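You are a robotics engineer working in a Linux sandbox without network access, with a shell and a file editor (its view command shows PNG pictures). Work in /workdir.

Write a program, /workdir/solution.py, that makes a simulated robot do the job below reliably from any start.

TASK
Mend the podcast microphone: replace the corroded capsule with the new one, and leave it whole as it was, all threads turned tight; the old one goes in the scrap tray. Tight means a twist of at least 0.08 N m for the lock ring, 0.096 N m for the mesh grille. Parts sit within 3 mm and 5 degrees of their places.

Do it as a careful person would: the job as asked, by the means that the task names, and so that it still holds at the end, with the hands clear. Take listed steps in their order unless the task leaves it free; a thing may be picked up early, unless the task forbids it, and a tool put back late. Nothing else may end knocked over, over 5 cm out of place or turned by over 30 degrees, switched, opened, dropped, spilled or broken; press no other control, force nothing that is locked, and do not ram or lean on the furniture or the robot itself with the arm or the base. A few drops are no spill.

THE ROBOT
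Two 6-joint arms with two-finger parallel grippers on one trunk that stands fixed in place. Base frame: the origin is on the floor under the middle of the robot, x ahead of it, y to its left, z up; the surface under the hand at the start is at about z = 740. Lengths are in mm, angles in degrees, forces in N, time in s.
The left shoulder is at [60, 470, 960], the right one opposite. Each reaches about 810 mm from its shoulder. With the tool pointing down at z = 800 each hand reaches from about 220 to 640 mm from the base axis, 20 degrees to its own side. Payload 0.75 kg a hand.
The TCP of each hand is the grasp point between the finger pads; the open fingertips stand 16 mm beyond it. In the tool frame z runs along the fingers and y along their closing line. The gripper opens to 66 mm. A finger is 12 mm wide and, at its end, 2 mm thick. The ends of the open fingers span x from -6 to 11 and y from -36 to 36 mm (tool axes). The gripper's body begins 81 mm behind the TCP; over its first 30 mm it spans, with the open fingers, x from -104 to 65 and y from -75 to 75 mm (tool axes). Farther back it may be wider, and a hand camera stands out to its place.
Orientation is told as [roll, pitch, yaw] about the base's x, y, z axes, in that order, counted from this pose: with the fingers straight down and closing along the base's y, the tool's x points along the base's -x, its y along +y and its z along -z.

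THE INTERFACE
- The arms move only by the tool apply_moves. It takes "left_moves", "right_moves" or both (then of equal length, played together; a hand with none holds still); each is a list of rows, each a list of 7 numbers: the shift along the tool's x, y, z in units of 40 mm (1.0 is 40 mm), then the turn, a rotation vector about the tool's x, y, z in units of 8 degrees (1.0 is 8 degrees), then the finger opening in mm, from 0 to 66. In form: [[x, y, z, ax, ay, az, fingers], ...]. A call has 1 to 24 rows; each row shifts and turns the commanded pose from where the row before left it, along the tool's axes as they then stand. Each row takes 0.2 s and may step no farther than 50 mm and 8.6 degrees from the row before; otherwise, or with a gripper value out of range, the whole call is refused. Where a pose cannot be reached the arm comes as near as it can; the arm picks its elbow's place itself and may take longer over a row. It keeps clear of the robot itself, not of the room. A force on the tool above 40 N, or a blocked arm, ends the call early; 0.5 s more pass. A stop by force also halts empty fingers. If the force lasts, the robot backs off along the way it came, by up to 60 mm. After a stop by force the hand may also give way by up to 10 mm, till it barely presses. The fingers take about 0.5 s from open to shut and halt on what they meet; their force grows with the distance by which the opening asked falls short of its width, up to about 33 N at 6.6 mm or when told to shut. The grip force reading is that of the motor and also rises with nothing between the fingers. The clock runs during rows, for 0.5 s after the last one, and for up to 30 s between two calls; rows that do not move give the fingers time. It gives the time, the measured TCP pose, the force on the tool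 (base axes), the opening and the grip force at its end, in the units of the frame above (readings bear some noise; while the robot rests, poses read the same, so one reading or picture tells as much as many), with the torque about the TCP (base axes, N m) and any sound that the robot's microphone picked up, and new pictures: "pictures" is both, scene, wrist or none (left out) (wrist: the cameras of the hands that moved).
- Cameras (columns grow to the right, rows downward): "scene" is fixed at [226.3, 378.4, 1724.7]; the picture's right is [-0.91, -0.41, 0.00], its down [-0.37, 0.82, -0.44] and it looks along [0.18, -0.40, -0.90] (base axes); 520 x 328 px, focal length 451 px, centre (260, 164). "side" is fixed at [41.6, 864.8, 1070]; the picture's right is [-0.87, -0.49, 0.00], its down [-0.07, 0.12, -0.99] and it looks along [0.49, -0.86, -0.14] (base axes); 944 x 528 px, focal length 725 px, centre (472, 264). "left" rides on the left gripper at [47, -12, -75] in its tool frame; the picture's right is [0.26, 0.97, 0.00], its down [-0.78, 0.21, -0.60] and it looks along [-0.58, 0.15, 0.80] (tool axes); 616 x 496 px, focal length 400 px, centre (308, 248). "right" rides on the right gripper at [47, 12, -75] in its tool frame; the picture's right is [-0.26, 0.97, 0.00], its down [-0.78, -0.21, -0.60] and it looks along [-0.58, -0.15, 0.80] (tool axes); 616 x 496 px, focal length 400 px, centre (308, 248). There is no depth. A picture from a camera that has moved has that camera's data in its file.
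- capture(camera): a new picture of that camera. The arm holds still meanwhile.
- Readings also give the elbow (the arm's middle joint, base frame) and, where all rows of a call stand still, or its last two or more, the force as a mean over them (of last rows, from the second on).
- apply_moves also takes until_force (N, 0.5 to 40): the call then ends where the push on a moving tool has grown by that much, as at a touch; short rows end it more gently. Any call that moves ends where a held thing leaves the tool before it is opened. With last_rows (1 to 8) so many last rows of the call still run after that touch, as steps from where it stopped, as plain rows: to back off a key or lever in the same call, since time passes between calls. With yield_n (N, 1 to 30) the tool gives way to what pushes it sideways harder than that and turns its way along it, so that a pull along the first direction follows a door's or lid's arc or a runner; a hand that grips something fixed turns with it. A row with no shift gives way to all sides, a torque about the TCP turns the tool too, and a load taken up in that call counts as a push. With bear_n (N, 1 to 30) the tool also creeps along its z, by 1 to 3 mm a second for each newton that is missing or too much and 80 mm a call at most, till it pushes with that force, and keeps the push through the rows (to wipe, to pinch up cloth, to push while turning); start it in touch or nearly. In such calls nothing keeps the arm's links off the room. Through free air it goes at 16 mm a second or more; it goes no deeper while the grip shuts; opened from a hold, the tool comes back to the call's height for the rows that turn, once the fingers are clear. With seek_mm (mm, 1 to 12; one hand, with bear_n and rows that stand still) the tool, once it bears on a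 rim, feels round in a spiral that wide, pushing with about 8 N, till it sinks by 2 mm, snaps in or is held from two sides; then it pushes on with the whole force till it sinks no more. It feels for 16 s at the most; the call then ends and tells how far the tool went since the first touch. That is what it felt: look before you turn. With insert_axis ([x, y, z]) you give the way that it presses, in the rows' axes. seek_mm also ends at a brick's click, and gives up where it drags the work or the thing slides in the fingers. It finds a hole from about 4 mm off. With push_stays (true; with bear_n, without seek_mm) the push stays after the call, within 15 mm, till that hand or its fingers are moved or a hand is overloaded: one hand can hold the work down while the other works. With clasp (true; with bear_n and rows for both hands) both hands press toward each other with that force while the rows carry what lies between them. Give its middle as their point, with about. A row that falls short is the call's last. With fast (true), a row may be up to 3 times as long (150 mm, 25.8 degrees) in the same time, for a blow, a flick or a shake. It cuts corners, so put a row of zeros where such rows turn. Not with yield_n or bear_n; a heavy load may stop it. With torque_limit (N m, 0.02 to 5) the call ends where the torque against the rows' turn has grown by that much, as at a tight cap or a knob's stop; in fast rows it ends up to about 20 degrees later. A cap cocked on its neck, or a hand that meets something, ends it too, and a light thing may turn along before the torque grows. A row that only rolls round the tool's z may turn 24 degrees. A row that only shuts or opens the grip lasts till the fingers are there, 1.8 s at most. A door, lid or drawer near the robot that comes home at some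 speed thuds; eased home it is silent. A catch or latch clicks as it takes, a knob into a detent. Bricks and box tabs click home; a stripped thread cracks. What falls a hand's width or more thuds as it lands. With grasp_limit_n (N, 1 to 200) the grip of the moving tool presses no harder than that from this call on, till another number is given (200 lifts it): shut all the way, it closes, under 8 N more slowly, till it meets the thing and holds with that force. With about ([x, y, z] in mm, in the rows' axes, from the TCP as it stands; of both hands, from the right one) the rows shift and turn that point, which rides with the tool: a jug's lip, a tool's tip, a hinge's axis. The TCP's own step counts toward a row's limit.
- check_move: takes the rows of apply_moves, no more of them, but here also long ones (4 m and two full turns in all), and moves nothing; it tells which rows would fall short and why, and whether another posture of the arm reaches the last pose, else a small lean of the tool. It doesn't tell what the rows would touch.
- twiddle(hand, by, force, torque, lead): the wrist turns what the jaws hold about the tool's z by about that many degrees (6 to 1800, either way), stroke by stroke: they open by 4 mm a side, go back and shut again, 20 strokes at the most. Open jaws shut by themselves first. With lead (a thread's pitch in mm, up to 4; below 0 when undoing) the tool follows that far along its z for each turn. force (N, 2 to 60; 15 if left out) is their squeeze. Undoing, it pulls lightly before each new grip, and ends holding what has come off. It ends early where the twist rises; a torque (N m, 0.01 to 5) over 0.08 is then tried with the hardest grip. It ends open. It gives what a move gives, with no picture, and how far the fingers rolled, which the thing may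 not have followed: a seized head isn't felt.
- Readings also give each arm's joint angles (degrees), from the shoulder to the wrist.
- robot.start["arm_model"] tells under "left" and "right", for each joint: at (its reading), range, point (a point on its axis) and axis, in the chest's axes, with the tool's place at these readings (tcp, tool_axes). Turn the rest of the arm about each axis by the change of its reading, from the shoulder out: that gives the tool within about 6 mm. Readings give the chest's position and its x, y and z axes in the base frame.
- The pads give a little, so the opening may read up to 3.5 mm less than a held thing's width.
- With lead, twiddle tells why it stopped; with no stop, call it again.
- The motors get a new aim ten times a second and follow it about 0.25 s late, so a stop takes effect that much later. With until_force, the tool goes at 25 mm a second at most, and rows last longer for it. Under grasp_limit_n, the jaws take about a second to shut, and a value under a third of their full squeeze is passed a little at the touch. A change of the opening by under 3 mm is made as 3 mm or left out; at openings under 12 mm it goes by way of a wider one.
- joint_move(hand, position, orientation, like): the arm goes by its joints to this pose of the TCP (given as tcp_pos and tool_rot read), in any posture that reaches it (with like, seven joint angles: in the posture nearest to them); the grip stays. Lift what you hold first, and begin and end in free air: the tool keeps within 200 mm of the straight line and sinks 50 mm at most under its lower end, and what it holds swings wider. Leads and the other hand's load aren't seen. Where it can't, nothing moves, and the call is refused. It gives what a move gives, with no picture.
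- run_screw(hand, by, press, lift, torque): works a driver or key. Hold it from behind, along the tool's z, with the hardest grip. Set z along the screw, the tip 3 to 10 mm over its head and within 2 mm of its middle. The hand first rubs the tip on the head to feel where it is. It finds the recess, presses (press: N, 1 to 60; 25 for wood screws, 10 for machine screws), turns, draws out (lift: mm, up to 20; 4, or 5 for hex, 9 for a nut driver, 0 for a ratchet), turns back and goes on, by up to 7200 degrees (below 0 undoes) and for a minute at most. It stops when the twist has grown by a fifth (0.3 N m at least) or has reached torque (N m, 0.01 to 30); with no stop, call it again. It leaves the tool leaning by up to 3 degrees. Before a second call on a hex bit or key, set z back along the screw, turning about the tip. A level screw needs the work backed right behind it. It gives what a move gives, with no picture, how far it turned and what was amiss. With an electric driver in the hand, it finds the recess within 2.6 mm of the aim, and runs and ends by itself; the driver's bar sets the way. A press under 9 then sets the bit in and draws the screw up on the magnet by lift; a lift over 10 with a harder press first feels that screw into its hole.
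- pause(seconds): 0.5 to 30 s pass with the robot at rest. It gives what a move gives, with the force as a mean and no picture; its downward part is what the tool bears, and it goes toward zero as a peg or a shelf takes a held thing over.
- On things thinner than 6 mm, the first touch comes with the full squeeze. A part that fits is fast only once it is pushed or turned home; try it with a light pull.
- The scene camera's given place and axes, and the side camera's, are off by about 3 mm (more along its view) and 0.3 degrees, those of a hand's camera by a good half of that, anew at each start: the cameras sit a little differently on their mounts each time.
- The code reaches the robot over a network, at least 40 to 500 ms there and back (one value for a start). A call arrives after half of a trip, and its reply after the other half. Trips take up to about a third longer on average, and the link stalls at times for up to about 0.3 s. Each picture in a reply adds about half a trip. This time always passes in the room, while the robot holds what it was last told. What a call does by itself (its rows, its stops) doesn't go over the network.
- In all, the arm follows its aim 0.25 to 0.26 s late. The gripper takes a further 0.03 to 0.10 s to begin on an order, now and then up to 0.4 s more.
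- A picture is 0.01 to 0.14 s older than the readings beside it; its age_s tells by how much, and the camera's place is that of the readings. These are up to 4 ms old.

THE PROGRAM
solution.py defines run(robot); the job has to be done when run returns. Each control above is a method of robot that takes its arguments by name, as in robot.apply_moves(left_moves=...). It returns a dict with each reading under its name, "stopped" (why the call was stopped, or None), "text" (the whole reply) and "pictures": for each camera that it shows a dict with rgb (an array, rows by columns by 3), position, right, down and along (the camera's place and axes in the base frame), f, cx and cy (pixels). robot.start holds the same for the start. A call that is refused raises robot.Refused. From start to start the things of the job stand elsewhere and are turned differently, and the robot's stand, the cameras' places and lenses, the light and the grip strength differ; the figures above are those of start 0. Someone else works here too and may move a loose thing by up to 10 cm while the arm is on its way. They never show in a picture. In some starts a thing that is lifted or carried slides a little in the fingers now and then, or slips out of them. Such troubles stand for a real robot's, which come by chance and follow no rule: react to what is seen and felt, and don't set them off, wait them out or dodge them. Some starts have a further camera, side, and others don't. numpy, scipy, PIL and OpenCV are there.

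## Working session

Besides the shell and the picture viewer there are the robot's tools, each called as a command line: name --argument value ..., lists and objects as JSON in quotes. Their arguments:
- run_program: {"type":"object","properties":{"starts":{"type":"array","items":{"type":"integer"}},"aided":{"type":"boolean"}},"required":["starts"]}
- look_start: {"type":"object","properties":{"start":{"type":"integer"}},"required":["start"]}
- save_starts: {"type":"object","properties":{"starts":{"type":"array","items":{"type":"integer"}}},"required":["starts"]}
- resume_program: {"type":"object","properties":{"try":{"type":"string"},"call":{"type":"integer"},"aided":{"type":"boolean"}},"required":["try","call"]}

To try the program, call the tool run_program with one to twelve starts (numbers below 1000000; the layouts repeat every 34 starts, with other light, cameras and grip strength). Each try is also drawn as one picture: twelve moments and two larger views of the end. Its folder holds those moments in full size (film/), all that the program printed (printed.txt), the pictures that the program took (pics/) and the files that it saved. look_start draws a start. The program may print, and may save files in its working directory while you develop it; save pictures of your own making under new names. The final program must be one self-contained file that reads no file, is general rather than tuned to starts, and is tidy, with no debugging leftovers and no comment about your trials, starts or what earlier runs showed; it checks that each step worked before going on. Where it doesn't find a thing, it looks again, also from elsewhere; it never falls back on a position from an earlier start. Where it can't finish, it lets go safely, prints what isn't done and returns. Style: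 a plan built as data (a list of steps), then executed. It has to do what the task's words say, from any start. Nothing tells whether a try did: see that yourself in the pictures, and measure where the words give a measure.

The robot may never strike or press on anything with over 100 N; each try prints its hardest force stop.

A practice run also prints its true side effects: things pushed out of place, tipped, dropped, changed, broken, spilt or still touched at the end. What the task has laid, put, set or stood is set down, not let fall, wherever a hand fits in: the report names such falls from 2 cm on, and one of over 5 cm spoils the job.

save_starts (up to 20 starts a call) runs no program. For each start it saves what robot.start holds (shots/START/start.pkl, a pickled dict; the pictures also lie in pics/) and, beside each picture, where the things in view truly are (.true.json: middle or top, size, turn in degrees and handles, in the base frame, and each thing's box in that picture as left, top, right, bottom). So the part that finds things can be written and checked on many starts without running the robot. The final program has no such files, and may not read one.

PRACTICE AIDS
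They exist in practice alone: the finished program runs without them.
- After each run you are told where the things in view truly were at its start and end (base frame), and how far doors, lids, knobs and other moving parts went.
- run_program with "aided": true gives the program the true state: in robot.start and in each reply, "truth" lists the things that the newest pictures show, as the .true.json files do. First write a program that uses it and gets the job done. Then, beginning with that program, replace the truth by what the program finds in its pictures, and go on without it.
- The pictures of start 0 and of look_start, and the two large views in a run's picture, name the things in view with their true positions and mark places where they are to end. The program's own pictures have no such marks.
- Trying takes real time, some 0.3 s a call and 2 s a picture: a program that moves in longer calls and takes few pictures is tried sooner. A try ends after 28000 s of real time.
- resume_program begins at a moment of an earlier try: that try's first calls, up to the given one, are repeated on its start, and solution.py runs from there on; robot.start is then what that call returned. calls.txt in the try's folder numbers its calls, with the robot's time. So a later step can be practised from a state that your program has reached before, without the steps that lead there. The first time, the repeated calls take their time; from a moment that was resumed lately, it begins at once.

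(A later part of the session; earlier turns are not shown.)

```bash
cd /workdir && sed -n 1,520p solution.py
```

```text
"""Mend the podcast microphone: take it apart, swap the capsule, put it together again.

Lengths are in mm, angles in degrees, forces in N and torques in N m.
"""
import copy
import itertools

import cv2
import numpy as np
from scipy.spatial.transform import Rotation

UP = np.array([0.0, 0.0, 1.0])
TABLE_Z = 740.0
FINGERS_DOWN = np.diag([-1.0, 1.0, -1.0])


class Trouble(Exception):
    """A mishap after which a step can be taken up again."""


class Failure(Exception):
    """The job cannot be finished."""


def tries(count, failure):
    """Runs a loop that many times, and then gives up."""
    yield from range(count)
    raise Failure(failure)


# ---------------------------------------------------------------- geometry

def norm(v):
    return np.linalg.norm(v, axis=-1)


def unit(v):
    return v / np.maximum(norm(v), 1e-12)[..., None]


def flat(v):
    """The level part of a vector."""
    return np.asarray(v, float) * [1, 1, 0]


def turned(vector):
    """Rotation matrix of a rotation vector."""
    return cv2.Rodrigues(np.radians(np.asarray(vector, float)))[0]


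def turn_of(matrix):
    """Rotation vector of a rotation matrix."""
    return np.degrees(Rotation.from_matrix(matrix).as_rotvec())


def angle(a, b):
    return np.degrees(np.arctan2(norm(np.cross(a, b)), a @ b))


def swing(a, b):
    """The least rotation that takes direction a to direction b."""
    return turned(unit(np.cross(a, b) + [1e-9, 0, 0]) * angle(a, b))


# ---------------------------------------------------------------- arms

BARE_TIP = np.array([[0.0, 0, 0], [0, 0, -1]])
LEARNING = np.array([0.4, 0.25, 0.25, 0.4, 0.4, 0])


class Chain:
    """Kinematics of one arm, from the model that the robot gives at the start."""

    def __init__(self, start, name):
        model = start["arm_model"][name]
        self.used = [i for i, (low, high) in enumerate(model["range"]) if high > low]
        origin, axes = np.array(start["chest position"]), np.array(start["chest axes"])
        self.rest = np.array(model["at"])[self.used]
        self.points = origin + np.array(model["point"])[self.used] @ axes
        self.axes = unit(np.array(model["axis"])[self.used] @ axes)
        self.low, self.high = np.array(model["range"])[self.used].T + [[3], [-3]]
        self.low[[2, 4]] = 22.0, 14.0
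        self.tcp = origin + np.array(model["tcp"]) @ axes
        self.tool = Rotation.from_matrix((np.array(model["tool_axes"]) @ axes).T).as_matrix()
        self.shoulder = self.points[1]

    def forward(self, q, point=(0, 0, 0)):
        """Place of a point of the tool, the tool's axes and the Jacobian (per degree) at joint angles q."""
        rot, shift, axes, points = np.eye(3), np.zeros(3), [], []
        for axis, pivot, by in zip(self.axes, self.points, q - self.rest):
            axes.append(rot @ axis)
            points.append(rot @ pivot + shift)
            step = turned(axis * by)
            shift, rot = shift + rot @ (pivot - step @ pivot), rot @ step
        place, axes = rot @ (self.tcp + self.tool @ point) + shift, np.array(axes)
        return place, rot @ self.tool, np.r_[np.radians(np.cross(axes, place - points)).T, axes.T]

    def solve(self, q, place, wanted, tip=None):
        """Joint angles near q that give the TCP a place and the tool the wanted axes, or None.

        With a tip (a point and a direction in the tool's axes) that point gets the place and that
        direction becomes the wanted one, while the last joint stays as it is.
        """
        q = np.array(q, float)
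        for _ in range(40):
            if tip is None:
                p, axes, jac = self.forward(q)
                miss = np.r_[place - p, turn_of(wanted @ axes.T)]
            else:
                p, axes, jac = self.forward(q, tip[0])
                axis, jac = axes @ tip[1], jac[:, :5]
                jac[3:] -= np.outer(axis, axis @ jac[3:])
                miss = np.r_[place - p, unit(np.cross(axis, wanted)) * angle(axis, wanted)]
            if abs(miss).max() < 0.005:
                return q
            step = np.linalg.solve(jac.T @ jac + 1e-4 * np.eye(jac.shape[1]), jac.T @ miss)
            q[:len(step)] += step * min(1.0, 15 / abs(step).max())
            q[2] = max(q[2], 5.0)
        return None

    def posture(self, place, lean, spin, tip, near=None):
        """Elbow-up joint angles within the joints' ranges for a tip's place and direction, or None."""
        bearing = np.degrees(np.arctan2(*(place - self.shoulder)[1::-1])) * self.axes[0, 2]
        q = self.solve(np.r_[[bearing, 30, 80, 0, 60] if near is None else near[:5], spin], place, lean, tip)
        return q if q is not None and (q >= self.low).all() and (q <= self.high).all() else None


class Arm:
    """One arm with soft, sticky joints, steered joint by joint through rows of tool steps.

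    A joint rests anywhere within a band around its order plus its sag. So it is moved by
    ordering it past its goal by half that band, and then eased to the band's middle,
    where friction holds it.

    Moves steer the tip: the foot and the axis of the part that is held or about to be gripped,
    in the tool's true axes. skew turns the wrist as it is read into the wrist as it truly is.
    """

    def __init__(self, robot, name):
        self.robot, self.name = robot, name
        self.chain = Chain(robot.start, name)
        self.read(robot.start)
        self.goal = self.q.copy()
        self.order = self.q - self.slack(self.q)[0]
        self.lead = np.zeros(6)
        self.bias = np.zeros(6)
        self.opening = 66.0
        self.skew = np.eye(3)
        self.tip = BARE_TIP

    def read(self, reply):
        self.reply = reply
        self.p = np.array(reply[self.name + "_tcp_pos"])
        self.axes = Rotation.from_euler("xyz", reply[self.name + "_tool_rot"], degrees=True).as_matrix() @ FINGERS_DOWN
        self.width = reply[self.name + "_gripper_width"]
        self.twist = -float(np.array(reply[self.name + "_wrist_torque"]) @ self.axes[:, 2])
        coarse = np.array(reply[self.name + "_joint angles"])[self.chain.used]
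        fine = self.chain.solve(coarse, self.p, self.axes)
        self.q = coarse if fine is None else fine

    def error(self, spin):
        """The tool's true axes within its axes as read."""
        roll = turned(self.chain.tool.T @ self.chain.axes[5] * spin)
        return roll.T @ self.skew @ roll

    def tip_pose(self, q):
        point, axis = self.tip @ self.error(q[5]).T
        place, axes, jac = self.chain.forward(q, point)
        return place, axes @ axis, jac

    def posture(self, place, spin, lean=UP, near=None, tip=None):
        return self.chain.posture(place, lean, spin, (self.tip if tip is None else tip) @ self.error(spin).T, near)

    @property
    def at(self):
        return self.tip_pose(self.q)[0]

    def slack(self, q):
        """Each joint's sag and half the width of its friction band."""
        p, axes, _ = self.chain.forward(q)
        reach = norm(flat(p - 170 * axes[:, 2] - self.chain.shoulder))
        return (np.array([0, 0.003 * reach - 0.3, 0.55, 0, 0, 0]),
                np.array([0.2, 0.3 + 0.001 * reach, 0.58, 0.2, 0.22, 0.33]))

    def order_for(self, q, lead):
        sag, band = self.slack(q)
        return q - sag - self.bias + band * lead

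    def send(self, orders, **options):
        """Plays joint orders as rows. Tells whether they ran to their end."""
        rows = []
        for order in orders:
            only_rolls = abs(order - self.order)[:5].max() < 1e-6
            for count in itertools.count(2):
                poses = [self.chain.forward(q) for q in np.linspace(self.order, order, count)]
                steps = np.array([np.r_[axes.T @ (p_next - p) / 40, turn_of(axes.T @ axes_next) / 8]
                                  for (p, axes, _), (p_next, axes_next, _) in zip(poses, poses[1:])])
                steps[:, :5] *= not only_rolls
                if norm(steps[:, :3]).max() < 1.2 and norm(steps[:, 3:]).max() < (2.94 if only_rolls else 1.05):
                    break
            rows += [[*step, float(self.opening)] for step in (steps + 0.0).tolist()]
            self.order = np.array(order)
        for i in range(0, len(rows), 24):
            self.read(self.robot.apply_moves(**{self.name + "_moves": rows[i:i + 24]}, **options))
            if self.reply["stopped"] or "out of reach" in self.reply["text"]:
                self.order = self.q.copy()
                self.jump(self.q)
                return False
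        return True

    def follow(self, path, ease=True, **options):
        """Moves through the given joint angles."""
        orders = []
        for q in path:
            self.lead = np.clip(self.lead + (q - self.goal) / 0.06, -1, 1)
            self.goal = np.array(q)
            orders.append(self.order_for(q, self.lead))
        if ease:
            self.lead = np.zeros(6)
            orders += [orders[-1]] * 3 + [self.order_for(self.goal, self.lead)]
        return self.send(orders, **options)

    def line(self, start, place, spin, pace):
        """Joint angles, pace mm apart, that take the tip straight from the posture start to stand at a place."""
        p, lean, _ = self.tip_pose(start)
        count = int(max(norm(place - p) / pace, angle(lean, UP) / 5, abs(spin - start[5]) / 7)) + 1
        path, q = [start], None
        for t in np.linspace(0, 1, count + 1)[1:]:
            pose = p + (place - p) * t, start[5] + (spin - start[5]) * t, unit(lean + (UP - lean) * t)
            q = self.posture(*pose, path[-1])
            q = self.posture(*pose) if q is None else q
            path += [] if q is None else [q]
        if q is None:
            raise Trouble("the %s hand does not reach %s" % (self.name, np.round(place)))
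        return path[1:]

    def move(self, *places, spin=None, pace=35.0, **options):
        """Takes the tip through the places in straight lines."""
        path = [self.goal]
        for place in places:
            path += self.line(path[-1], np.asarray(place, float), self.goal[5] if spin is None else spin, pace)
        return self.follow(path[1:], **options)

    def settle(self, place, across=0.6, height=1.0):
        """Corrects the tip's pose till it reads right, with the wrist and shoulder alone if they can do it.

        It grows less exacting as it goes, and learns by how much each joint misses its goal.
        """
        for leeway in np.linspace(0.8, 2.4, 14).clip(1):
            p, lean, jac = self.tip_pose(self.q)
            miss = place - p
            if max(norm(miss[:2]) / across, abs(miss[2]) / height, angle(lean, UP) / 0.8) < leeway:
                return
            self.goal = np.r_[self.q[:5], self.goal[5]]
            joints = [3, 4] + [1] * int(abs(miss[2]) > 0.8 * height)
            q = self.goal.copy()
            q[joints] += np.linalg.lstsq(jac[:len(joints), joints], miss[:len(joints)], rcond=None)[0]
            if norm(miss) > 6 or angle(self.tip_pose(q)[1], UP) > 0.6 * leeway:
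                q[:5] = self.line(self.q, place, self.q[5], 50)[-1][:5]
            self.follow([q])
            self.bias += LEARNING * ((self.q - q).clip(-0.5, 0.5) - 0.15 * self.bias)

    def relax(self):
        """Stays where it is without pushing."""
        self.goal, self.lead = self.q.copy(), np.zeros(6)
        self.send([self.order_for(self.goal, self.lead)])

    def jump(self, q):
        """Goes to a posture by the joints, after which the order is known exactly."""
        self.goal, self.lead = np.array(q), np.zeros(6)
        order = self.order_for(self.goal, self.lead)
        p, axes, _ = self.chain.forward(order)
        rpy = Rotation.from_matrix(axes @ FINGERS_DOWN).as_euler("xyz", degrees=True)
        try:
            self.read(self.robot.joint_move(hand=self.name, position=p.tolist(), orientation=rpy.tolist(),
                                            like=np.insert(order, 2, 0).tolist()))
        except self.robot.Refused:
            return False
        self.order = self.q.copy() if self.reply["stopped"] else order
        return not self.reply["stopped"]

    def roll(self, spin, rate=22.0, **options):
        """Turns the last joint alone, the others keeping their orders."""
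        order = np.r_[self.order[:5], spin]
        self.goal = np.r_[self.goal[:5], spin]
        return self.send(np.linspace(self.order, order, int(abs(spin - self.order[5]) / rate) + 2)[1:], **options)

    def grip(self, opening, force=None):
        self.opening = opening
        return self.send([self.order] * 3, **({} if force is None else {"grasp_limit_n": force}))


# ---------------------------------------------------------------- vision

ROUND = np.array([[np.cos(a), np.sin(a), 0.0] for a in np.linspace(0, 2 * np.pi, 120, endpoint=False)])
# A finger in the tool's axes, y counted from its inner face: its corners, and three edges that show.
FINGER = np.array([[x, y, z] for z, xs, ys in ((15.6, (-1.6, 8), (0, 3)), (-46, (-14.6, 21), (0, 27)))
                   for x in xs for y in ys])
PAD = np.array([3.0, 0.0, 8.0])
FINGER_EDGES = np.array([[[-11.22, 0, -30], [-1.58, 0, 15.55]],
                         [[-1.58, 0, 15.55], [7.97, 0, 15.49]],
                         [[7.97, 2.88, 15.49], [14.43, 15.01, -15]]])


class View:
    """A picture with its camera's place, and a mask of what is not hidden by the hand."""

    def __init__(self, picture):
        self.centre = np.array(picture["position"], float)
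        self.axes = np.array([picture["right"], picture["down"], picture["along"]], float)
        self.f, self.middle = picture["f"], np.array([picture["cx"], picture["cy"]]) - 0.5
        self.rgb = np.asarray(picture["rgb"], np.uint8)
        self.tone = cv2.GaussianBlur(np.sqrt(self.rgb.astype(np.float32) + 8) * 16, (0, 0), 0.7)
        self.free = np.zeros(self.rgb.shape[:2], np.uint8)
        self.free[2:-2, 2:-2] = 1

    def project(self, points):
        local = (points - self.centre) @ self.axes.T
        return local[..., :2] / np.maximum(local[..., 2:], 5) * self.f + self.middle

    def unsquashed(self, centre, direction, share):
        """The view in which a thing that is squashed to a share of its width counts as round."""
        view, squash = copy.copy(self), np.eye(3) + (share - 1) * np.outer(direction, direction)
        view.centre, view.axes = centre + np.linalg.solve(squash, self.centre - centre), self.axes @ squash
        return view

    def pick(self, image, pixels):
        index = np.round(pixels).astype(int)
        return image[index[..., 1].clip(0, image.shape[0] - 1), index[..., 0].clip(0, image.shape[1] - 1)]

    def sees(self, pixels):
        return self.pick(self.free, pixels) > 0

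    def cover(self, points, margin=0):
        """Mask of the pixels that the convex hull of the points covers."""
        mask = np.zeros_like(self.free)
        hull = cv2.convexHull(self.project(points).round().astype(np.int32))
        cv2.fillConvexPoly(mask, hull, 1)
        if margin:
            cv2.polylines(mask, [hull], True, int(margin > 0), 2 * abs(margin))
        return mask > 0

    def inside(self, profile, match):
        return self.cover(lathe(profile, match.origin, match.axis))

    def hide(self, points, margin):
        self.free[self.cover(points, margin)] = 0

    def nearest_edges(self, tone, pixels, normals, reach):
        """For each outline pixel, the distance to the best edge along its normal and that edge's weight."""
        steps = np.arange(-reach - 1, reach + 1.25, 0.5)
        grid = pixels[:, None] + steps[None, :, None] * normals[:, None]
        tangents = (normals[:, ::-1] * [1, -1])[:, None]
        strip = sum(cv2.remap(tone, (grid + k * tangents).astype(np.float32), None, cv2.INTER_LINEAR,
                              borderMode=cv2.BORDER_REPLICATE) for k in (-1.2, 0, 1.2)) / 3
        slope = norm(strip[:, 2:] - strip[:, :-2]) * self.sees(grid[:, 1:-1])
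        before, here, after, steps = slope[:, :-2], slope[:, 1:-1], slope[:, 2:], steps[2:-2]
        peaks = here * ((here >= before) & (here > after)) * np.exp(-0.5 * (steps / reach) ** 2)
        best = np.arange(len(pixels)), peaks.argmax(1)
        before, here, after = before[best], here[best] * (peaks[best] > 0), after[best]
        between = ((after - before) / np.maximum(2 * here - before - after, 1e-3)).clip(-1, 1)
        return steps[best[1]] + 0.25 * between, (here / 8).clip(0, 1) ** 2


def disc(radius):
    return cv2.getStructuringElement(cv2.MORPH_ELLIPSE, (2 * int(round(radius)) + 1,) * 2)


def lathe(profile, origin=0.0, axis=UP):
    """Points on the circles (radius, height) around an axis."""
    return origin + np.concatenate([ROUND * r + UP * z for r, z in profile]) @ swing(UP, axis).T


def along_curve(points, pixels, gap, keep=None):
    """Points gap pixels apart on a closed curve, with their outward normals in the picture."""
    steps = np.roll(pixels, -1, 0) - pixels
    lengths = norm(steps) + 1e-9
    ends = np.r_[0, np.cumsum(lengths)]
    at = np.linspace(0, ends[-1], int(min(ends[-1] / gap, 400)) + 1, endpoint=False)
    i = np.searchsorted(ends, at, "right") - 1
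    share = ((at - ends[i]) / lengths[i])[:, None]
    found = points[i] * (1 - share) + np.roll(points, -1, 0)[i] * share
    normals = steps[i][:, ::-1] * [1, -1] / lengths[i, None]
    normals *= np.sign((normals * (pixels[i] - pixels.mean(0))).sum())
    return (found, normals) if keep is None else (found[keep[i]], normals[keep[i]])


def outline(view, shape, origin, axis, gap):
    """The visible edges of a shape: points in its own frame, and their normals in the picture.

    A shape lists convex turned pieces from the bottom up. Each has a profile and creases
    (radius, height, face), which lie on its side (0), its top (1) or its bottom (-1).
    """
    frame = swing(UP, axis)
    eye = frame.T @ (view.centre - origin)
    points, normals, covers = [], [], []
    for profile, creases in sorted(shape, key=lambda piece: max(piece[0][0][1] - eye[2], eye[2] - piece[0][-1][1])):
        ring = lathe(profile)
        pixels = view.project(origin + ring @ frame.T)
        hull = cv2.convexHull(pixels.astype(np.float32), returnPoints=False)[:, 0]
        rim = pixels[hull]
        sides = unit((np.roll(rim, -1, 0) - rim)[:, ::-1] * [1, -1])
        sides *= np.sign((sides * (rim - rim.mean(0))).sum())
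        own = sides, (sides * rim).sum(1)
        curves = [along_curve(ring[hull], rim, gap)]
        for r, z, face in creases:
            circle = ROUND * r + UP * z
            facing = np.full(len(ROUND), face * (eye[2] - z) > 0) if face else ROUND @ eye >= r
            curves.append(along_curve(circle, view.project(origin + circle @ frame.T), gap, facing))
        for is_crease, (curve, across) in enumerate(curves):
            pixels = view.project(origin + curve @ frame.T)
            shown = np.ones(len(curve), bool)
            for other, offsets in covers:
                shown &= (pixels @ other.T - offsets).max(1) > 1.5
            if is_crease:
                shown &= (pixels @ own[0].T - own[1]).max(1) < -2
            points.append(curve[shown])
            normals.append(across[shown])
        covers.append(own)
    return np.concatenate(points), np.concatenate(normals)


def robust_step(slopes, gaps, strength, reach, change, spread):
    """The step of some unknowns that closes most gaps to the edges, and how uncertain they remain."""
    step = np.zeros(len(spread))
    for width in (1, 0.8, 0.6, 0.4, 0.3, 0.3):
        weights = strength / (1 + ((gaps - slopes @ step) / (reach * width)) ** 2) ** 2 / 4
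        normal = slopes.T @ (slopes * weights[:, None]) + np.diag(spread ** -2)
        step = np.linalg.solve(normal, slopes.T @ (weights * gaps) - change / spread ** 2)
    return step, np.sqrt(np.diag(np.linalg.inv(normal)))


class Match:
    """Lays a shape's outline on a picture's edges, shifting it and tilting it about a pivot.

    spread is how far the guess may be off: three shifts and two tilts, in the axes of frame.
    score is the share of the outline that ends on an edge. A meshed thing is full of edges,
    so there only those count fully that have a smooth surface outside them.
    """

    def __init__(self, view, shape, origin, axis, pivot, spread, meshed=False, frame=np.eye(3)):
        self.view, self.shape, self.spread = view, shape, np.array(spread, float)
        self.guess, self.frame = (origin, axis, pivot), frame
        self.tone, self.meshed = view.tone, meshed
        if meshed:
            top = origin + axis * shape[-1][0][-1][1]
            self.tone = cv2.morphologyEx(view.tone, cv2.MORPH_OPEN, disc(1.3 * view.f / norm(top - view.centre)))
        self.score, self.change, self.doubt = 0.0, np.zeros(5), self.spread
        for change in [*self.candidates(6 if meshed else 4), np.zeros(5)]:
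            score, change, doubt = self.refine(change)
            score *= np.interp(abs(change / self.spread).max(), (4, 6), (1, 0))
            if score > self.score:
                self.score, self.change, self.doubt = score, change, doubt
        self.origin, self.axis = self.pose(self.change)

    @property
    def share_seen(self):
        return self.view.sees(self.edges(self.change, 5.0)[0]).mean()

    def pose(self, change):
        origin, axis, pivot = self.guess
        tilt = turned(self.frame[:, :2] @ change[3:])
        return pivot + tilt @ (origin - pivot) + self.frame @ change[:3], tilt @ axis

    def edges(self, change, gap):
        """The outline's pixels and normals, and how the pixels move with the five unknowns."""
        origin, axis = self.pose(change)
        points, normals = outline(self.view, self.shape, origin, axis, gap)
        points = origin + points @ swing(UP, axis).T
        arms = points - self.guess[2] - self.frame @ change[:3]
        pixels = self.view.project(points)
        moves = [*self.frame.T, *(np.radians(np.cross(about, arms)) for about in self.frame.T[:2])]
        return pixels, normals, np.stack([(self.view.project(points + m / 100) - pixels) * 100 for m in moves], -1)

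    def candidates(self, count):
        """A few distinct poses that fit roughly, found by a random search on blurred edge maps."""
        view = self.view
        pixels, normals, motion = self.edges(np.zeros(5), 5.0)
        gx, gy = cv2.Sobel(self.tone, -1, 1, 0) / 8, cv2.Sobel(self.tone, -1, 0, 1) / 8
        xx, xy, yy = (gx * gx).sum(2), (gx * gy).sum(2), (gy * gy).sum(2)
        maps = []
        for c, s in ROUND[:60:6, :2].astype(np.float32):
            across = np.maximum(c * c * xx + 2 * c * s * xy + s * s * yy, 0)
            edge = ((np.sqrt(across) - 1.5 * np.sqrt(abs(xx + yy - across)) - 2) / 10).clip(0, 1) * view.free
            maps.append(np.where(view.free, cv2.GaussianBlur(cv2.dilate(edge, np.ones((3, 3))), (0, 0), 2), 0.2))
        maps = np.array(maps)
        way = np.round(np.arctan2(normals[:, 1], normals[:, 0]) / np.pi * len(maps)).astype(int) % len(maps)
        busy = cv2.GaussianBlur(((np.sqrt(xx + yy) - 3) / 8).clip(0, 1), (0, 0), 1.5)

        def best_first(changes):
            index = (pixels + (changes @ motion.reshape(-1, 5).T).reshape(len(changes), -1, 2)).round().astype(int)
            hits = maps[way, index[..., 1].clip(0, maps.shape[1] - 1), index[..., 0].clip(0, maps.shape[2] - 1)]
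            if self.meshed:
                hits = hits * (1 - 0.7 * view.pick(busy, index + 7 * normals))
            return changes[np.argsort(0.003 * ((changes / self.spread) ** 2).sum(1) - hits.mean(1))]

        random = np.random.default_rng(0)
        changes = np.r_[np.zeros((1, 5)), random.normal(size=(4000, 5)) * self.spread * 1.2]
        for scale in (0.3, 0.12):
            changes = best_first(changes)[:40]
            changes = np.r_[changes, np.repeat(changes, 30, 0) + random.normal(size=(1200, 5)) * self.spread * scale]
        changes, slopes = best_first(changes), (motion * normals[:, :, None]).sum(1)
        while count and len(changes):
            yield changes[0]
            changes, count = changes[abs((changes - changes[0]) @ slopes.T).mean(1) > 3], count - 1

    def refine(self, change):
        change, scores = np.array(change), []
        for reach in (8, 5, 3, 2, 2):
            pixels, normals, motion = self.edges(change, 3.0)
            shown = self.view.sees(pixels)
            if shown.sum() < 12:
                return 0.0, change, self.spread
            pixels, normals, slopes = pixels[shown], normals[shown], (motion * normals[:, :, None]).sum(1)[shown]
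            gaps, strength = self.view.nearest_edges(self.tone if reach > 2 else self.view.tone, pixels, normals, reach)
            step, doubt = robust_step(slopes, gaps, strength, reach, change, self.spread)
            change += step
            good = strength * (abs(gaps - slopes @ step) < reach / 2)
            if self.meshed:
                good = good * (1 - 0.6 * self.view.nearest_edges(self.view.tone, pixels + 6 * normals, normals, 2)[1])
```

run_program --starts '[40030,40031,40032,40033,40034,40035,40036,40037,40038,40039,40040]'

```text
start 40030: the program ran to its end; ended at 954 s after 596 calls; force stops 0; side effects: none; picture: runs/070_start40030/film.png
truly, at the start (base frame, mm): podcast microphone middle [401.0, 90.0, 796.0], turned -122.0 degrees; new capsule middle [361.0, -161.0, 755.0], turned 68.0 degrees; foam windscreen middle [401.0, 90.0, 876.0], turned -122.0 degrees; mesh grille middle [401.0, 90.0, 864.0], turned -122.0 degrees; scrap tray top [457.0, -106.0, 744.0], turned 177.0 degrees; capsule holder middle [362.0, -90.0, 746.0], turned 90.0 degrees; scrap tray middle [457.0, -106.0, 753.0], turned 177.0 degrees
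truly, at the end (base frame, mm): podcast microphone middle [402.0, 90.0, 796.0], turned -123.0 degrees; new capsule middle [402.0, 90.0, 859.0], turned 139.0 degrees; foam windscreen middle [402.0, 90.0, 876.0], turned -122.0 degrees; mesh grille middle [402.0, 90.0, 864.0], turned 16.0 degrees; corroded capsule middle [460.0, -112.0, 759.0], turned -164.0 degrees; scrap tray top [460.0, -104.0, 744.0], turned 177.0 degrees; red keycap middle [362.0, 510.0, 745.0], turned -94.0 degrees; purple keycap middle [362.0, 458.0, 745.0], turned -92.0 degrees; white keycap middle [422.0, 510.0, 745.0], turned -99.0 degrees; red plug middle [408.0, -515.0, 745.0], turned 90.0 degrees; red plug middle [408.0, -475.0, 745.0], turned 90.0 degrees; blue keycap middle [422.0, 458.0, 745.0], turned -84.0 degrees; keypad case middle [462.0, 660.0, 757.0], turned -90.0 degrees; black keycap middle [362.0, 406.0, 745.0], turned -84.0 degrees; yellow keycap middle [482.0, 510.0, 745.0], turned -92.0 degrees; orange keycap middle [422.0, 406.0, 745.0], turned -99.0 degrees
The microphone is mended.

start 40031: the program ran to its end; ended at 928 s after 566 calls; force stops 0; side effects: none; picture: runs/070_start40031/film.png
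truly, at the start (base frame, mm): podcast microphone middle [432.0, 87.0, 796.0], turned -143.0 degrees; new capsule middle [420.0, -92.0, 755.0], turned -38.0 degrees; foam windscreen middle [432.0, 87.0, 876.0], turned -143.0 degrees; mesh grille middle [432.0, 87.0, 864.0], turned -143.0 degrees; scrap tray top [502.0, -70.0, 744.0], turned -90.0 degrees; capsule holder middle [362.0, -40.0, 746.0], turned 90.0 degrees; scrap tray middle [502.0, -70.0, 753.0], turned -90.0 degrees; black keycap middle [362.0, 456.0, 745.0], turned -84.0 degrees; orange keycap middle [422.0, 456.0, 745.0], turned -99.0 degrees; leaflet middle [711.0, 138.0, 873.0], turned -79.0 degrees; purple keycap middle [362.0, 508.0, 745.0], turned -92.0 degrees
truly, at the end (base frame, mm): podcast microphone middle [432.0, 89.0, 796.0], turned -143.0 degrees; new capsule middle [432.0, 89.0, 859.0], turned -28.0 degrees; foam windscreen middle [432.0, 89.0, 876.0], turned -145.0 degrees; mesh grille middle [432.0, 89.0, 864.0], turned 15.0 degrees; corroded capsule middle [511.0, -77.0, 759.0], turned 175.0 degrees; scrap tray top [502.0, -70.0, 744.0], turned -90.0 degrees; red keycap middle [362.0, 560.0, 745.0], turned -94.0 degrees; purple keycap middle [362.0, 508.0, 745.0], turned -92.0 degrees; white keycap middle [422.0, 560.0, 745.0], turned -99.0 degrees; black keycap middle [362.0, 456.0, 745.0], turned -84.0 degrees; blue keycap middle [422.0, 508.0, 745.0], turned -84.0 degrees; red plug middle [408.0, -465.0, 745.0], turned 90.0 degrees; orange keycap middle [422.0, 456.0, 745.0], turned -99.0 degrees; red plug middle [408.0, -425.0, 745.0], turned 90.0 degrees; yellow keycap middle [482.0, 560.0, 745.0], turned -92.0 degrees; keypad case middle [462.0, 710.0, 757.0], turned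 -90.0 degrees
The microphone is mended.

start 40032: the program ran to its end; ended at 823 s after 495 calls; force stops 0; side effects: none; picture: runs/070_start40032/film.png
truly, at the start (base frame, mm): podcast microphone middle [453.0, 207.0, 796.0], turned -91.0 degrees; new capsule middle [343.0, 126.0, 755.0], turned 4.0 degrees; foam windscreen middle [453.0, 207.0, 876.0], turned -91.0 degrees; mesh grille middle [453.0, 207.0, 864.0], turned -91.0 degrees; scrap tray top [552.0, 30.0, 744.0], turned -90.0 degrees; capsule holder middle [412.0, 60.0, 746.0], turned 90.0 degrees; black keycap middle [412.0, 556.0, 745.0], turned -84.0 degrees; orange keycap middle [472.0, 556.0, 745.0], turned -99.0 degrees; purple keycap middle [412.0, 608.0, 745.0], turned -92.0 degrees; blue keycap middle [472.0, 608.0, 745.0], turned -84.0 degrees; red keycap middle [412.0, 660.0, 745.0], turned -94.0 degrees; green keycap middle [532.0, 608.0, 745.0], turned -90.0 degrees; jog wheel middle [592.0, 550.0, 748.0], turned 90.0 degrees; scrap tray middle [552.0, 30.0, 753.0], turned -90.0 degrees; white keycap middle [472.0, 660.0, 745.0], turned -99.0 degrees; yellow keycap middle [532.0, 660.0, 745.0], turned -92.0 degrees
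truly, at the end (base frame, mm): podcast microphone middle [453.0, 207.0, 796.0], turned -91.0 degrees; new capsule middle [453.0, 207.0, 859.0], turned 20.0 degrees; foam windscreen middle [453.0, 207.0, 876.0], turned -90.0 degrees; mesh grille middle [453.0, 207.0, 864.0], turned 76.0 degrees; corroded capsule middle [559.0, 26.0, 759.0], turned -121.0 degrees; scrap tray top [552.0, 30.0, 744.0], turned -90.0 degrees; black keycap middle [412.0, 556.0, 745.0], turned -84.0 degrees; blue keycap middle [472.0, 608.0, 745.0], turned -84.0 degrees; orange keycap middle [472.0, 556.0, 745.0], turned -99.0 degrees; green keycap middle [532.0, 608.0, 745.0], turned -90.0 degrees; yellow keycap middle [532.0, 660.0, 745.0], turned -92.0 degrees; red plug middle [458.0, -365.0, 745.0], turned 90.0 degrees; jog wheel middle [592.0, 550.0, 748.0], turned 90.0 degrees; red plug middle [458.0, -325.0, 745.0], turned 90.0 degrees; keypad case middle [512.0, 810.0, 757.0], turned -90.0 degrees
The microphone is mended.

start 40033: the program ran to its end; ended at 1001 s after 543 calls; force stops 0; side effects: none; picture: runs/070_start40033/film.png
truly, at the start (base frame, mm): podcast microphone middle [352.0, 32.0, 796.0], turned -142.0 degrees; new capsule middle [394.0, -80.0, 755.0], turned 22.0 degrees; foam windscreen middle [352.0, 32.0, 876.0], turned -142.0 degrees; mesh grille middle [352.0, 32.0, 864.0], turned -142.0 degrees; scrap tray top [529.0, -51.0, 744.0], turned 46.0 degrees; capsule holder middle [362.0, -140.0, 746.0], turned 90.0 degrees; scrap tray middle [529.0, -51.0, 753.0], turned 46.0 degrees; black keycap middle [362.0, 356.0, 745.0], turned -84.0 degrees; orange keycap middle [422.0, 356.0, 745.0], turned -99.0 degrees; purple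 keycap middle [362.0, 408.0, 745.0], turned -92.0 degrees; blue keycap middle [422.0, 408.0, 745.0], turned -84.0 degrees; jog wheel middle [542.0, 350.0, 748.0], turned 90.0 degrees; green keycap middle [482.0, 408.0, 745.0], turned -90.0 degrees; red keycap middle [362.0, 460.0, 745.0], turned -94.0 degrees; white keycap middle [422.0, 460.0, 745.0], turned -99.0 degrees; red plug middle [408.0, -525.0, 745.0], turned 90.0 degrees
truly, at the end (base frame, mm): podcast microphone middle [351.0, 32.0, 796.0], turned -144.0 degrees; new capsule middle [351.0, 33.0, 859.0], turned -4.0 degrees; foam windscreen middle [350.0, 33.0, 876.0], turned -139.0 degrees; mesh grille middle [351.0, 32.0, 864.0], turned 34.0 degrees; corroded capsule middle [537.0, -52.0, 759.0], turned 174.0 degrees; scrap tray top [529.0, -51.0, 744.0], turned 46.0 degrees; red plug middle [408.0, -565.0, 745.0], turned 90.0 degrees; red plug middle [408.0, -525.0, 745.0], turned 90.0 degrees; red keycap middle [362.0, 460.0, 745.0], turned -94.0 degrees; keypad case middle [462.0, 610.0, 757.0], turned -90.0 degrees; white keycap middle [422.0, 460.0, 745.0], turned -99.0 degrees; purple keycap middle [362.0, 408.0, 745.0], turned -92.0 degrees; blue keycap middle [422.0, 408.0, 745.0], turned -84.0 degrees; yellow keycap middle [482.0, 460.0, 745.0], turned -92.0 degrees; black keycap middle [362.0, 356.0, 745.0], turned -84.0 degrees; red patch lead middle [524.0, -545.0, 742.0]
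The microphone is mended.

start 40034: the program ran to its end; ended at 1064 s after 540 calls; force stops 0; side effects: none; picture: runs/070_start40034/film.png
truly, at the start (base frame, mm): podcast microphone middle [477.0, 94.0, 796.0], turned -130.0 degrees; new capsule middle [362.0, 72.0, 755.0], turned 24.0 degrees; foam windscreen middle [477.0, 94.0, 876.0], turned -130.0 degrees; mesh grille middle [477.0, 94.0, 864.0], turned -130.0 degrees; scrap tray top [502.0, -70.0, 744.0], turned -90.0 degrees; capsule holder middle [362.0, -40.0, 746.0], turned 90.0 degrees; scrap tray middle [502.0, -70.0, 753.0], turned -90.0 degrees; black keycap middle [362.0, 456.0, 745.0], turned -84.0 degrees
truly, at the end (base frame, mm): podcast microphone middle [462.0, 104.0, 796.0], turned -133.0 degrees; new capsule middle [461.0, 104.0, 859.0], turned 83.0 degrees; foam windscreen middle [461.0, 104.0, 876.0], turned -117.0 degrees; mesh grille middle [462.0, 104.0, 864.0], turned 67.0 degrees; corroded capsule middle [505.0, -67.0, 759.0], turned -172.0 degrees; scrap tray top [502.0, -70.0, 744.0], turned -90.0 degrees; red keycap middle [362.0, 560.0, 745.0], turned -94.0 degrees; purple keycap middle [362.0, 508.0, 745.0], turned -92.0 degrees; white keycap middle [422.0, 560.0, 745.0], turned -99.0 degrees; black keycap middle [362.0, 456.0, 745.0], turned -84.0 degrees; blue keycap middle [422.0, 508.0, 745.0], turned -84.0 degrees; red plug middle [408.0, -465.0, 745.0], turned 90.0 degrees; orange keycap middle [422.0, 456.0, 745.0], turned -99.0 degrees; yellow keycap middle [482.0, 560.0, 745.0], turned -92.0 degrees; keypad case middle [462.0, 710.0, 757.0], turned -90.0 degrees; red plug middle [408.0, -425.0, 745.0], turned 90.0 degrees
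The microphone is mended.

start 40035: the program ran to its end; ended at 1142 s after 613 calls; force stops 0; side effects: none; picture: runs/070_start40035/film.png
truly, at the start (base frame, mm): podcast microphone middle [504.0, 89.0, 796.0], turned -107.0 degrees; new capsule middle [346.0, 68.0, 755.0], turned 27.0 degrees; foam windscreen middle [504.0, 89.0, 876.0], turned -107.0 degrees; mesh grille middle [504.0, 89.0, 864.0], turned -107.0 degrees; scrap tray top [486.0, -65.0, 744.0], turned 0.0 degrees; capsule holder middle [362.0, -90.0, 746.0], turned 90.0 degrees; scrap tray middle [486.0, -65.0, 753.0], turned 0.0 degrees; black keycap middle [362.0, 406.0, 745.0], turned -84.0 degrees; orange keycap middle [422.0, 406.0, 745.0], turned -99.0 degrees
truly, at the end (base frame, mm): podcast microphone middle [495.0, 99.0, 796.0], turned -112.0 degrees; new capsule middle [494.0, 99.0, 859.0], turned 38.0 degrees; foam windscreen middle [495.0, 98.0, 876.0], turned -100.0 degrees; mesh grille middle [495.0, 99.0, 864.0], turned 62.0 degrees; corroded capsule middle [488.0, -72.0, 759.0], turned -100.0 degrees; scrap tray top [486.0, -66.0, 744.0], turned 0.0 degrees; red keycap middle [362.0, 510.0, 745.0], turned -94.0 degrees; red plug middle [408.0, -515.0, 745.0], turned 90.0 degrees; purple keycap middle [362.0, 458.0, 745.0], turned -92.0 degrees; white keycap middle [422.0, 510.0, 745.0], turned -99.0 degrees; red plug middle [408.0, -475.0, 745.0], turned 90.0 degrees; keypad case middle [462.0, 660.0, 757.0], turned -90.0 degrees; blue keycap middle [422.0, 458.0, 745.0], turned -84.0 degrees; black keycap middle [362.0, 406.0, 745.0], turned -84.0 degrees; yellow keycap middle [482.0, 510.0, 745.0], turned -92.0 degrees; orange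 keycap middle [422.0, 406.0, 745.0], turned -99.0 degrees
The microphone is mended.

start 40036: the program ran to its end; ended at 1044 s after 550 calls; force stops 0; side effects: none; picture: runs/070_start40036/film.png
truly, at the start (base frame, mm): podcast microphone middle [394.0, 92.0, 796.0], turned -121.0 degrees; new capsule middle [280.0, -195.0, 755.0], turned 55.0 degrees; foam windscreen middle [394.0, 92.0, 876.0], turned -121.0 degrees; mesh grille middle [394.0, 92.0, 864.0], turned -121.0 degrees; scrap tray top [514.0, -85.0, 744.0], turned -48.0 degrees; capsule holder middle [362.0, -140.0, 746.0], turned 90.0 degrees; scrap tray middle [514.0, -85.0, 753.0], turned -48.0 degrees; black keycap middle [362.0, 356.0, 745.0], turned -84.0 degrees; orange keycap middle [422.0, 356.0, 745.0], turned -99.0 degrees; purple keycap middle [362.0, 408.0, 745.0], turned -92.0 degrees
truly, at the end (base frame, mm): podcast microphone middle [394.0, 92.0, 796.0], turned -121.0 degrees; new capsule middle [394.0, 92.0, 859.0], turned 46.0 degrees; foam windscreen middle [395.0, 91.0, 876.0], turned -120.0 degrees; mesh grille middle [394.0, 92.0, 864.0], turned 58.0 degrees; corroded capsule middle [518.0, -88.0, 759.0], turned -161.0 degrees; scrap tray top [514.0, -85.0, 744.0], turned -48.0 degrees; red plug middle [408.0, -565.0, 745.0], turned 90.0 degrees; red plug middle [408.0, -525.0, 745.0], turned 90.0 degrees; red keycap middle [362.0, 460.0, 745.0], turned -94.0 degrees; keypad case middle [462.0, 610.0, 757.0], turned -90.0 degrees; white keycap middle [422.0, 460.0, 745.0], turned -99.0 degrees; purple keycap middle [362.0, 408.0, 745.0], turned -92.0 degrees; blue keycap middle [422.0, 408.0, 745.0], turned -84.0 degrees; yellow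 keycap middle [482.0, 460.0, 745.0], turned -92.0 degrees; black keycap middle [362.0, 356.0, 745.0], turned -84.0 degrees; red patch lead middle [524.0, -545.0, 742.0]
The microphone is mended.

start 40037: the program ran to its end; ended at 850 s after 547 calls; force stops 0; side effects: none; picture: runs/070_start40037/film.png
truly, at the start (base frame, mm): podcast microphone middle [519.0, 141.0, 796.0], turned -140.0 degrees; new capsule middle [397.0, 31.0, 755.0], turned -179.0 degrees; foam windscreen middle [519.0, 141.0, 876.0], turned -140.0 degrees; mesh grille middle [519.0, 141.0, 864.0], turned -140.0 degrees; scrap tray top [497.0, -62.0, 744.0], turned -91.0 degrees; capsule holder middle [412.0, -90.0, 746.0], turned 90.0 degrees; scrap tray middle [497.0, -62.0, 753.0], turned -91.0 degrees; black keycap middle [412.0, 406.0, 745.0], turned -84.0 degrees; orange keycap middle [472.0, 406.0, 745.0], turned -99.0 degrees; purple keycap middle [412.0, 458.0, 745.0], turned -92.0 degrees; blue keycap middle [472.0, 458.0, 745.0], turned -84.0 degrees; red keycap middle [412.0, 510.0, 745.0], turned -94.0 degrees; green keycap middle [532.0, 458.0, 745.0], turned -90.0 degrees; jog wheel middle [592.0, 400.0, 748.0], turned 90.0 degrees; white keycap middle [472.0, 510.0, 745.0], turned -99.0 degrees
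truly, at the end (base frame, mm): podcast microphone middle [505.0, 151.0, 796.0], turned -140.0 degrees; new capsule middle [505.0, 151.0, 859.0], turned -138.0 degrees; foam windscreen middle [504.0, 152.0, 876.0], turned -93.0 degrees; mesh grille middle [505.0, 151.0, 864.0], turned 58.0 degrees; corroded capsule middle [503.0, -66.0, 759.0], turned -140.0 degrees; scrap tray top [497.0, -62.0, 744.0], turned -91.0 degrees; red keycap middle [412.0, 510.0, 745.0], turned -94.0 degrees; purple keycap middle [412.0, 458.0, 745.0], turned -92.0 degrees; red plug middle [458.0, -515.0, 745.0], turned 90.0 degrees; white keycap middle [472.0, 510.0, 745.0], turned -99.0 degrees; red plug middle [458.0, -475.0, 745.0], turned 90.0 degrees; black keycap middle [412.0, 406.0, 745.0], turned -84.0 degrees; blue keycap middle [472.0, 458.0, 745.0], turned -84.0 degrees; keypad case middle [512.0, 660.0, 757.0], turned -90.0 degrees; yellow keycap middle [532.0, 510.0, 745.0], turned -92.0 degrees; orange keycap middle [472.0, 406.0, 745.0], turned -99.0 degrees
The microphone is mended.

start 40038: the program ran to its end; ended at 870 s after 504 calls; force stops 0; side effects: none; picture: runs/070_start40038/film.png
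truly, at the start (base frame, mm): podcast microphone middle [353.0, 63.0, 796.0], turned -104.0 degrees; new capsule middle [321.0, -61.0, 755.0], turned -46.0 degrees; foam windscreen middle [353.0, 63.0, 876.0], turned -104.0 degrees; mesh grille middle [353.0, 63.0, 864.0], turned -104.0 degrees; scrap tray top [542.0, 43.0, 744.0], turned -32.0 degrees; capsule holder middle [412.0, -90.0, 746.0], turned 90.0 degrees; scrap tray middle [542.0, 43.0, 753.0], turned -32.0 degrees; black keycap middle [412.0, 406.0, 745.0], turned -84.0 degrees; orange keycap middle [472.0, 406.0, 745.0], turned -99.0 degrees
truly, at the end (base frame, mm): podcast microphone middle [353.0, 63.0, 796.0], turned -105.0 degrees; new capsule middle [353.0, 63.0, 859.0], turned -89.0 degrees; foam windscreen middle [354.0, 63.0, 876.0], turned -107.0 degrees; mesh grille middle [353.0, 63.0, 864.0], turned 77.0 degrees; corroded capsule middle [548.0, 42.0, 759.0], turned -92.0 degrees; scrap tray top [542.0, 43.0, 744.0], turned -32.0 degrees; red keycap middle [412.0, 510.0, 745.0], turned -94.0 degrees; purple keycap middle [412.0, 458.0, 745.0], turned -92.0 degrees; red plug middle [458.0, -515.0, 745.0], turned 90.0 degrees; white keycap middle [472.0, 510.0, 745.0], turned -99.0 degrees; red plug middle [458.0, -475.0, 745.0], turned 90.0 degrees; black keycap middle [412.0, 406.0, 745.0], turned -84.0 degrees; blue keycap middle [472.0, 458.0, 745.0], turned -84.0 degrees; keypad case middle [512.0, 660.0, 757.0], turned -90.0 degrees; yellow keycap middle [532.0, 510.0, 745.0], turned -92.0 degrees; orange keycap middle [472.0, 406.0, 745.0], turned -99.0 degrees
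The microphone is mended.

start 40039: the program ran to its end; ended at 978 s after 609 calls; force stops 0; side effects: none; picture: runs/070_start40039/film.png
truly, at the start (base frame, mm): podcast microphone middle [483.0, 104.0, 796.0], turned -33.0 degrees; new capsule middle [382.0, -184.0, 755.0], turned -69.0 degrees; foam windscreen middle [483.0, 104.0, 876.0], turned -33.0 degrees; mesh grille middle [483.0, 104.0, 864.0], turned -33.0 degrees; scrap tray top [556.0, -63.0, 744.0], turned 146.0 degrees; capsule holder middle [412.0, -90.0, 746.0], turned 90.0 degrees; scrap tray middle [556.0, -63.0, 753.0], turned 146.0 degrees; black keycap middle [412.0, 406.0, 745.0], turned -84.0 degrees; orange keycap middle [472.0, 406.0, 745.0], turned -99.0 degrees
truly, at the end (base frame, mm): podcast microphone middle [467.0, 114.0, 796.0], turned -36.0 degrees; new capsule middle [467.0, 114.0, 859.0], turned -19.0 degrees; foam windscreen middle [467.0, 114.0, 876.0], turned -31.0 degrees; mesh grille middle [467.0, 114.0, 864.0], turned 152.0 degrees; corroded capsule middle [561.0, -65.0, 759.0], turned -65.0 degrees; scrap tray top [557.0, -63.0, 744.0], turned 146.0 degrees; red keycap middle [412.0, 510.0, 745.0], turned -94.0 degrees; purple keycap middle [412.0, 458.0, 745.0], turned -92.0 degrees; red plug middle [458.0, -515.0, 745.0], turned 90.0 degrees; white keycap middle [472.0, 510.0, 745.0], turned -99.0 degrees; red plug middle [458.0, -475.0, 745.0], turned 90.0 degrees; black keycap middle [412.0, 406.0, 745.0], turned -84.0 degrees; blue keycap middle [472.0, 458.0, 745.0], turned -84.0 degrees; keypad case middle [512.0, 660.0, 757.0], turned -90.0 degrees; yellow keycap middle [532.0, 510.0, 745.0], turned -92.0 degrees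; orange keycap middle [472.0, 406.0, 745.0], turned -99.0 degrees
The microphone is mended.

start 40040: the program ran to its end; ended at 1081 s after 637 calls; force stops 0; side effects: none; picture: runs/070_start40040/film.png
truly, at the start (base frame, mm): podcast microphone middle [375.0, 72.0, 796.0], turned -56.0 degrees; new capsule middle [497.0, 65.0, 755.0], turned 149.0 degrees; foam windscreen middle [375.0, 72.0, 876.0], turned -56.0 degrees; mesh grille middle [375.0, 72.0, 864.0], turned -56.0 degrees; scrap tray top [502.0, -120.0, 744.0], turned -90.0 degrees; black keycap middle [362.0, 406.0, 745.0], turned -84.0 degrees; orange keycap middle [422.0, 406.0, 745.0], turned -99.0 degrees; capsule holder middle [362.0, -90.0, 746.0], turned 90.0 degrees; purple keycap middle [362.0, 458.0, 745.0], turned -92.0 degrees; jog wheel middle [542.0, 400.0, 748.0], turned 90.0 degrees; blue keycap middle [422.0, 458.0, 745.0], turned -84.0 degrees; scrap tray middle [502.0, -120.0, 753.0], turned -90.0 degrees; red keycap middle [362.0, 510.0, 745.0], turned -94.0 degrees; white keycap middle [422.0, 510.0, 745.0], turned -99.0 degrees; yellow keycap middle [482.0, 510.0, 745.0], turned -92.0 degrees
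truly, at the end (base frame, mm): podcast microphone middle [376.0, 72.0, 796.0], turned -56.0 degrees; new capsule middle [376.0, 72.0, 859.0], turned -91.0 degrees; foam windscreen middle [375.0, 72.0, 876.0], turned -60.0 degrees; mesh grille middle [376.0, 72.0, 864.0], turned 106.0 degrees; corroded capsule middle [510.0, -121.0, 759.0], turned -61.0 degrees; scrap tray top [502.0, -120.0, 744.0], turned -90.0 degrees; red keycap middle [362.0, 510.0, 745.0], turned -94.0 degrees; purple keycap middle [362.0, 458.0, 745.0], turned -92.0 degrees; red plug middle [408.0, -515.0, 745.0], turned 90.0 degrees; white keycap middle [422.0, 510.0, 745.0], turned -99.0 degrees; red plug middle [408.0, -475.0, 745.0], turned 90.0 degrees; keypad case middle [462.0, 660.0, 757.0], turned -90.0 degrees; blue keycap middle [422.0, 458.0, 745.0], turned -84.0 degrees; black keycap middle [362.0, 406.0, 745.0], turned -84.0 degrees; yellow keycap middle [482.0, 510.0, 745.0], turned -92.0 degrees; orange keycap middle [422.0, 406.0, 745.0], turned -99.0 degrees
Trying again, because the new capsule has slipped from the fingers.
The microphone is mended.
```

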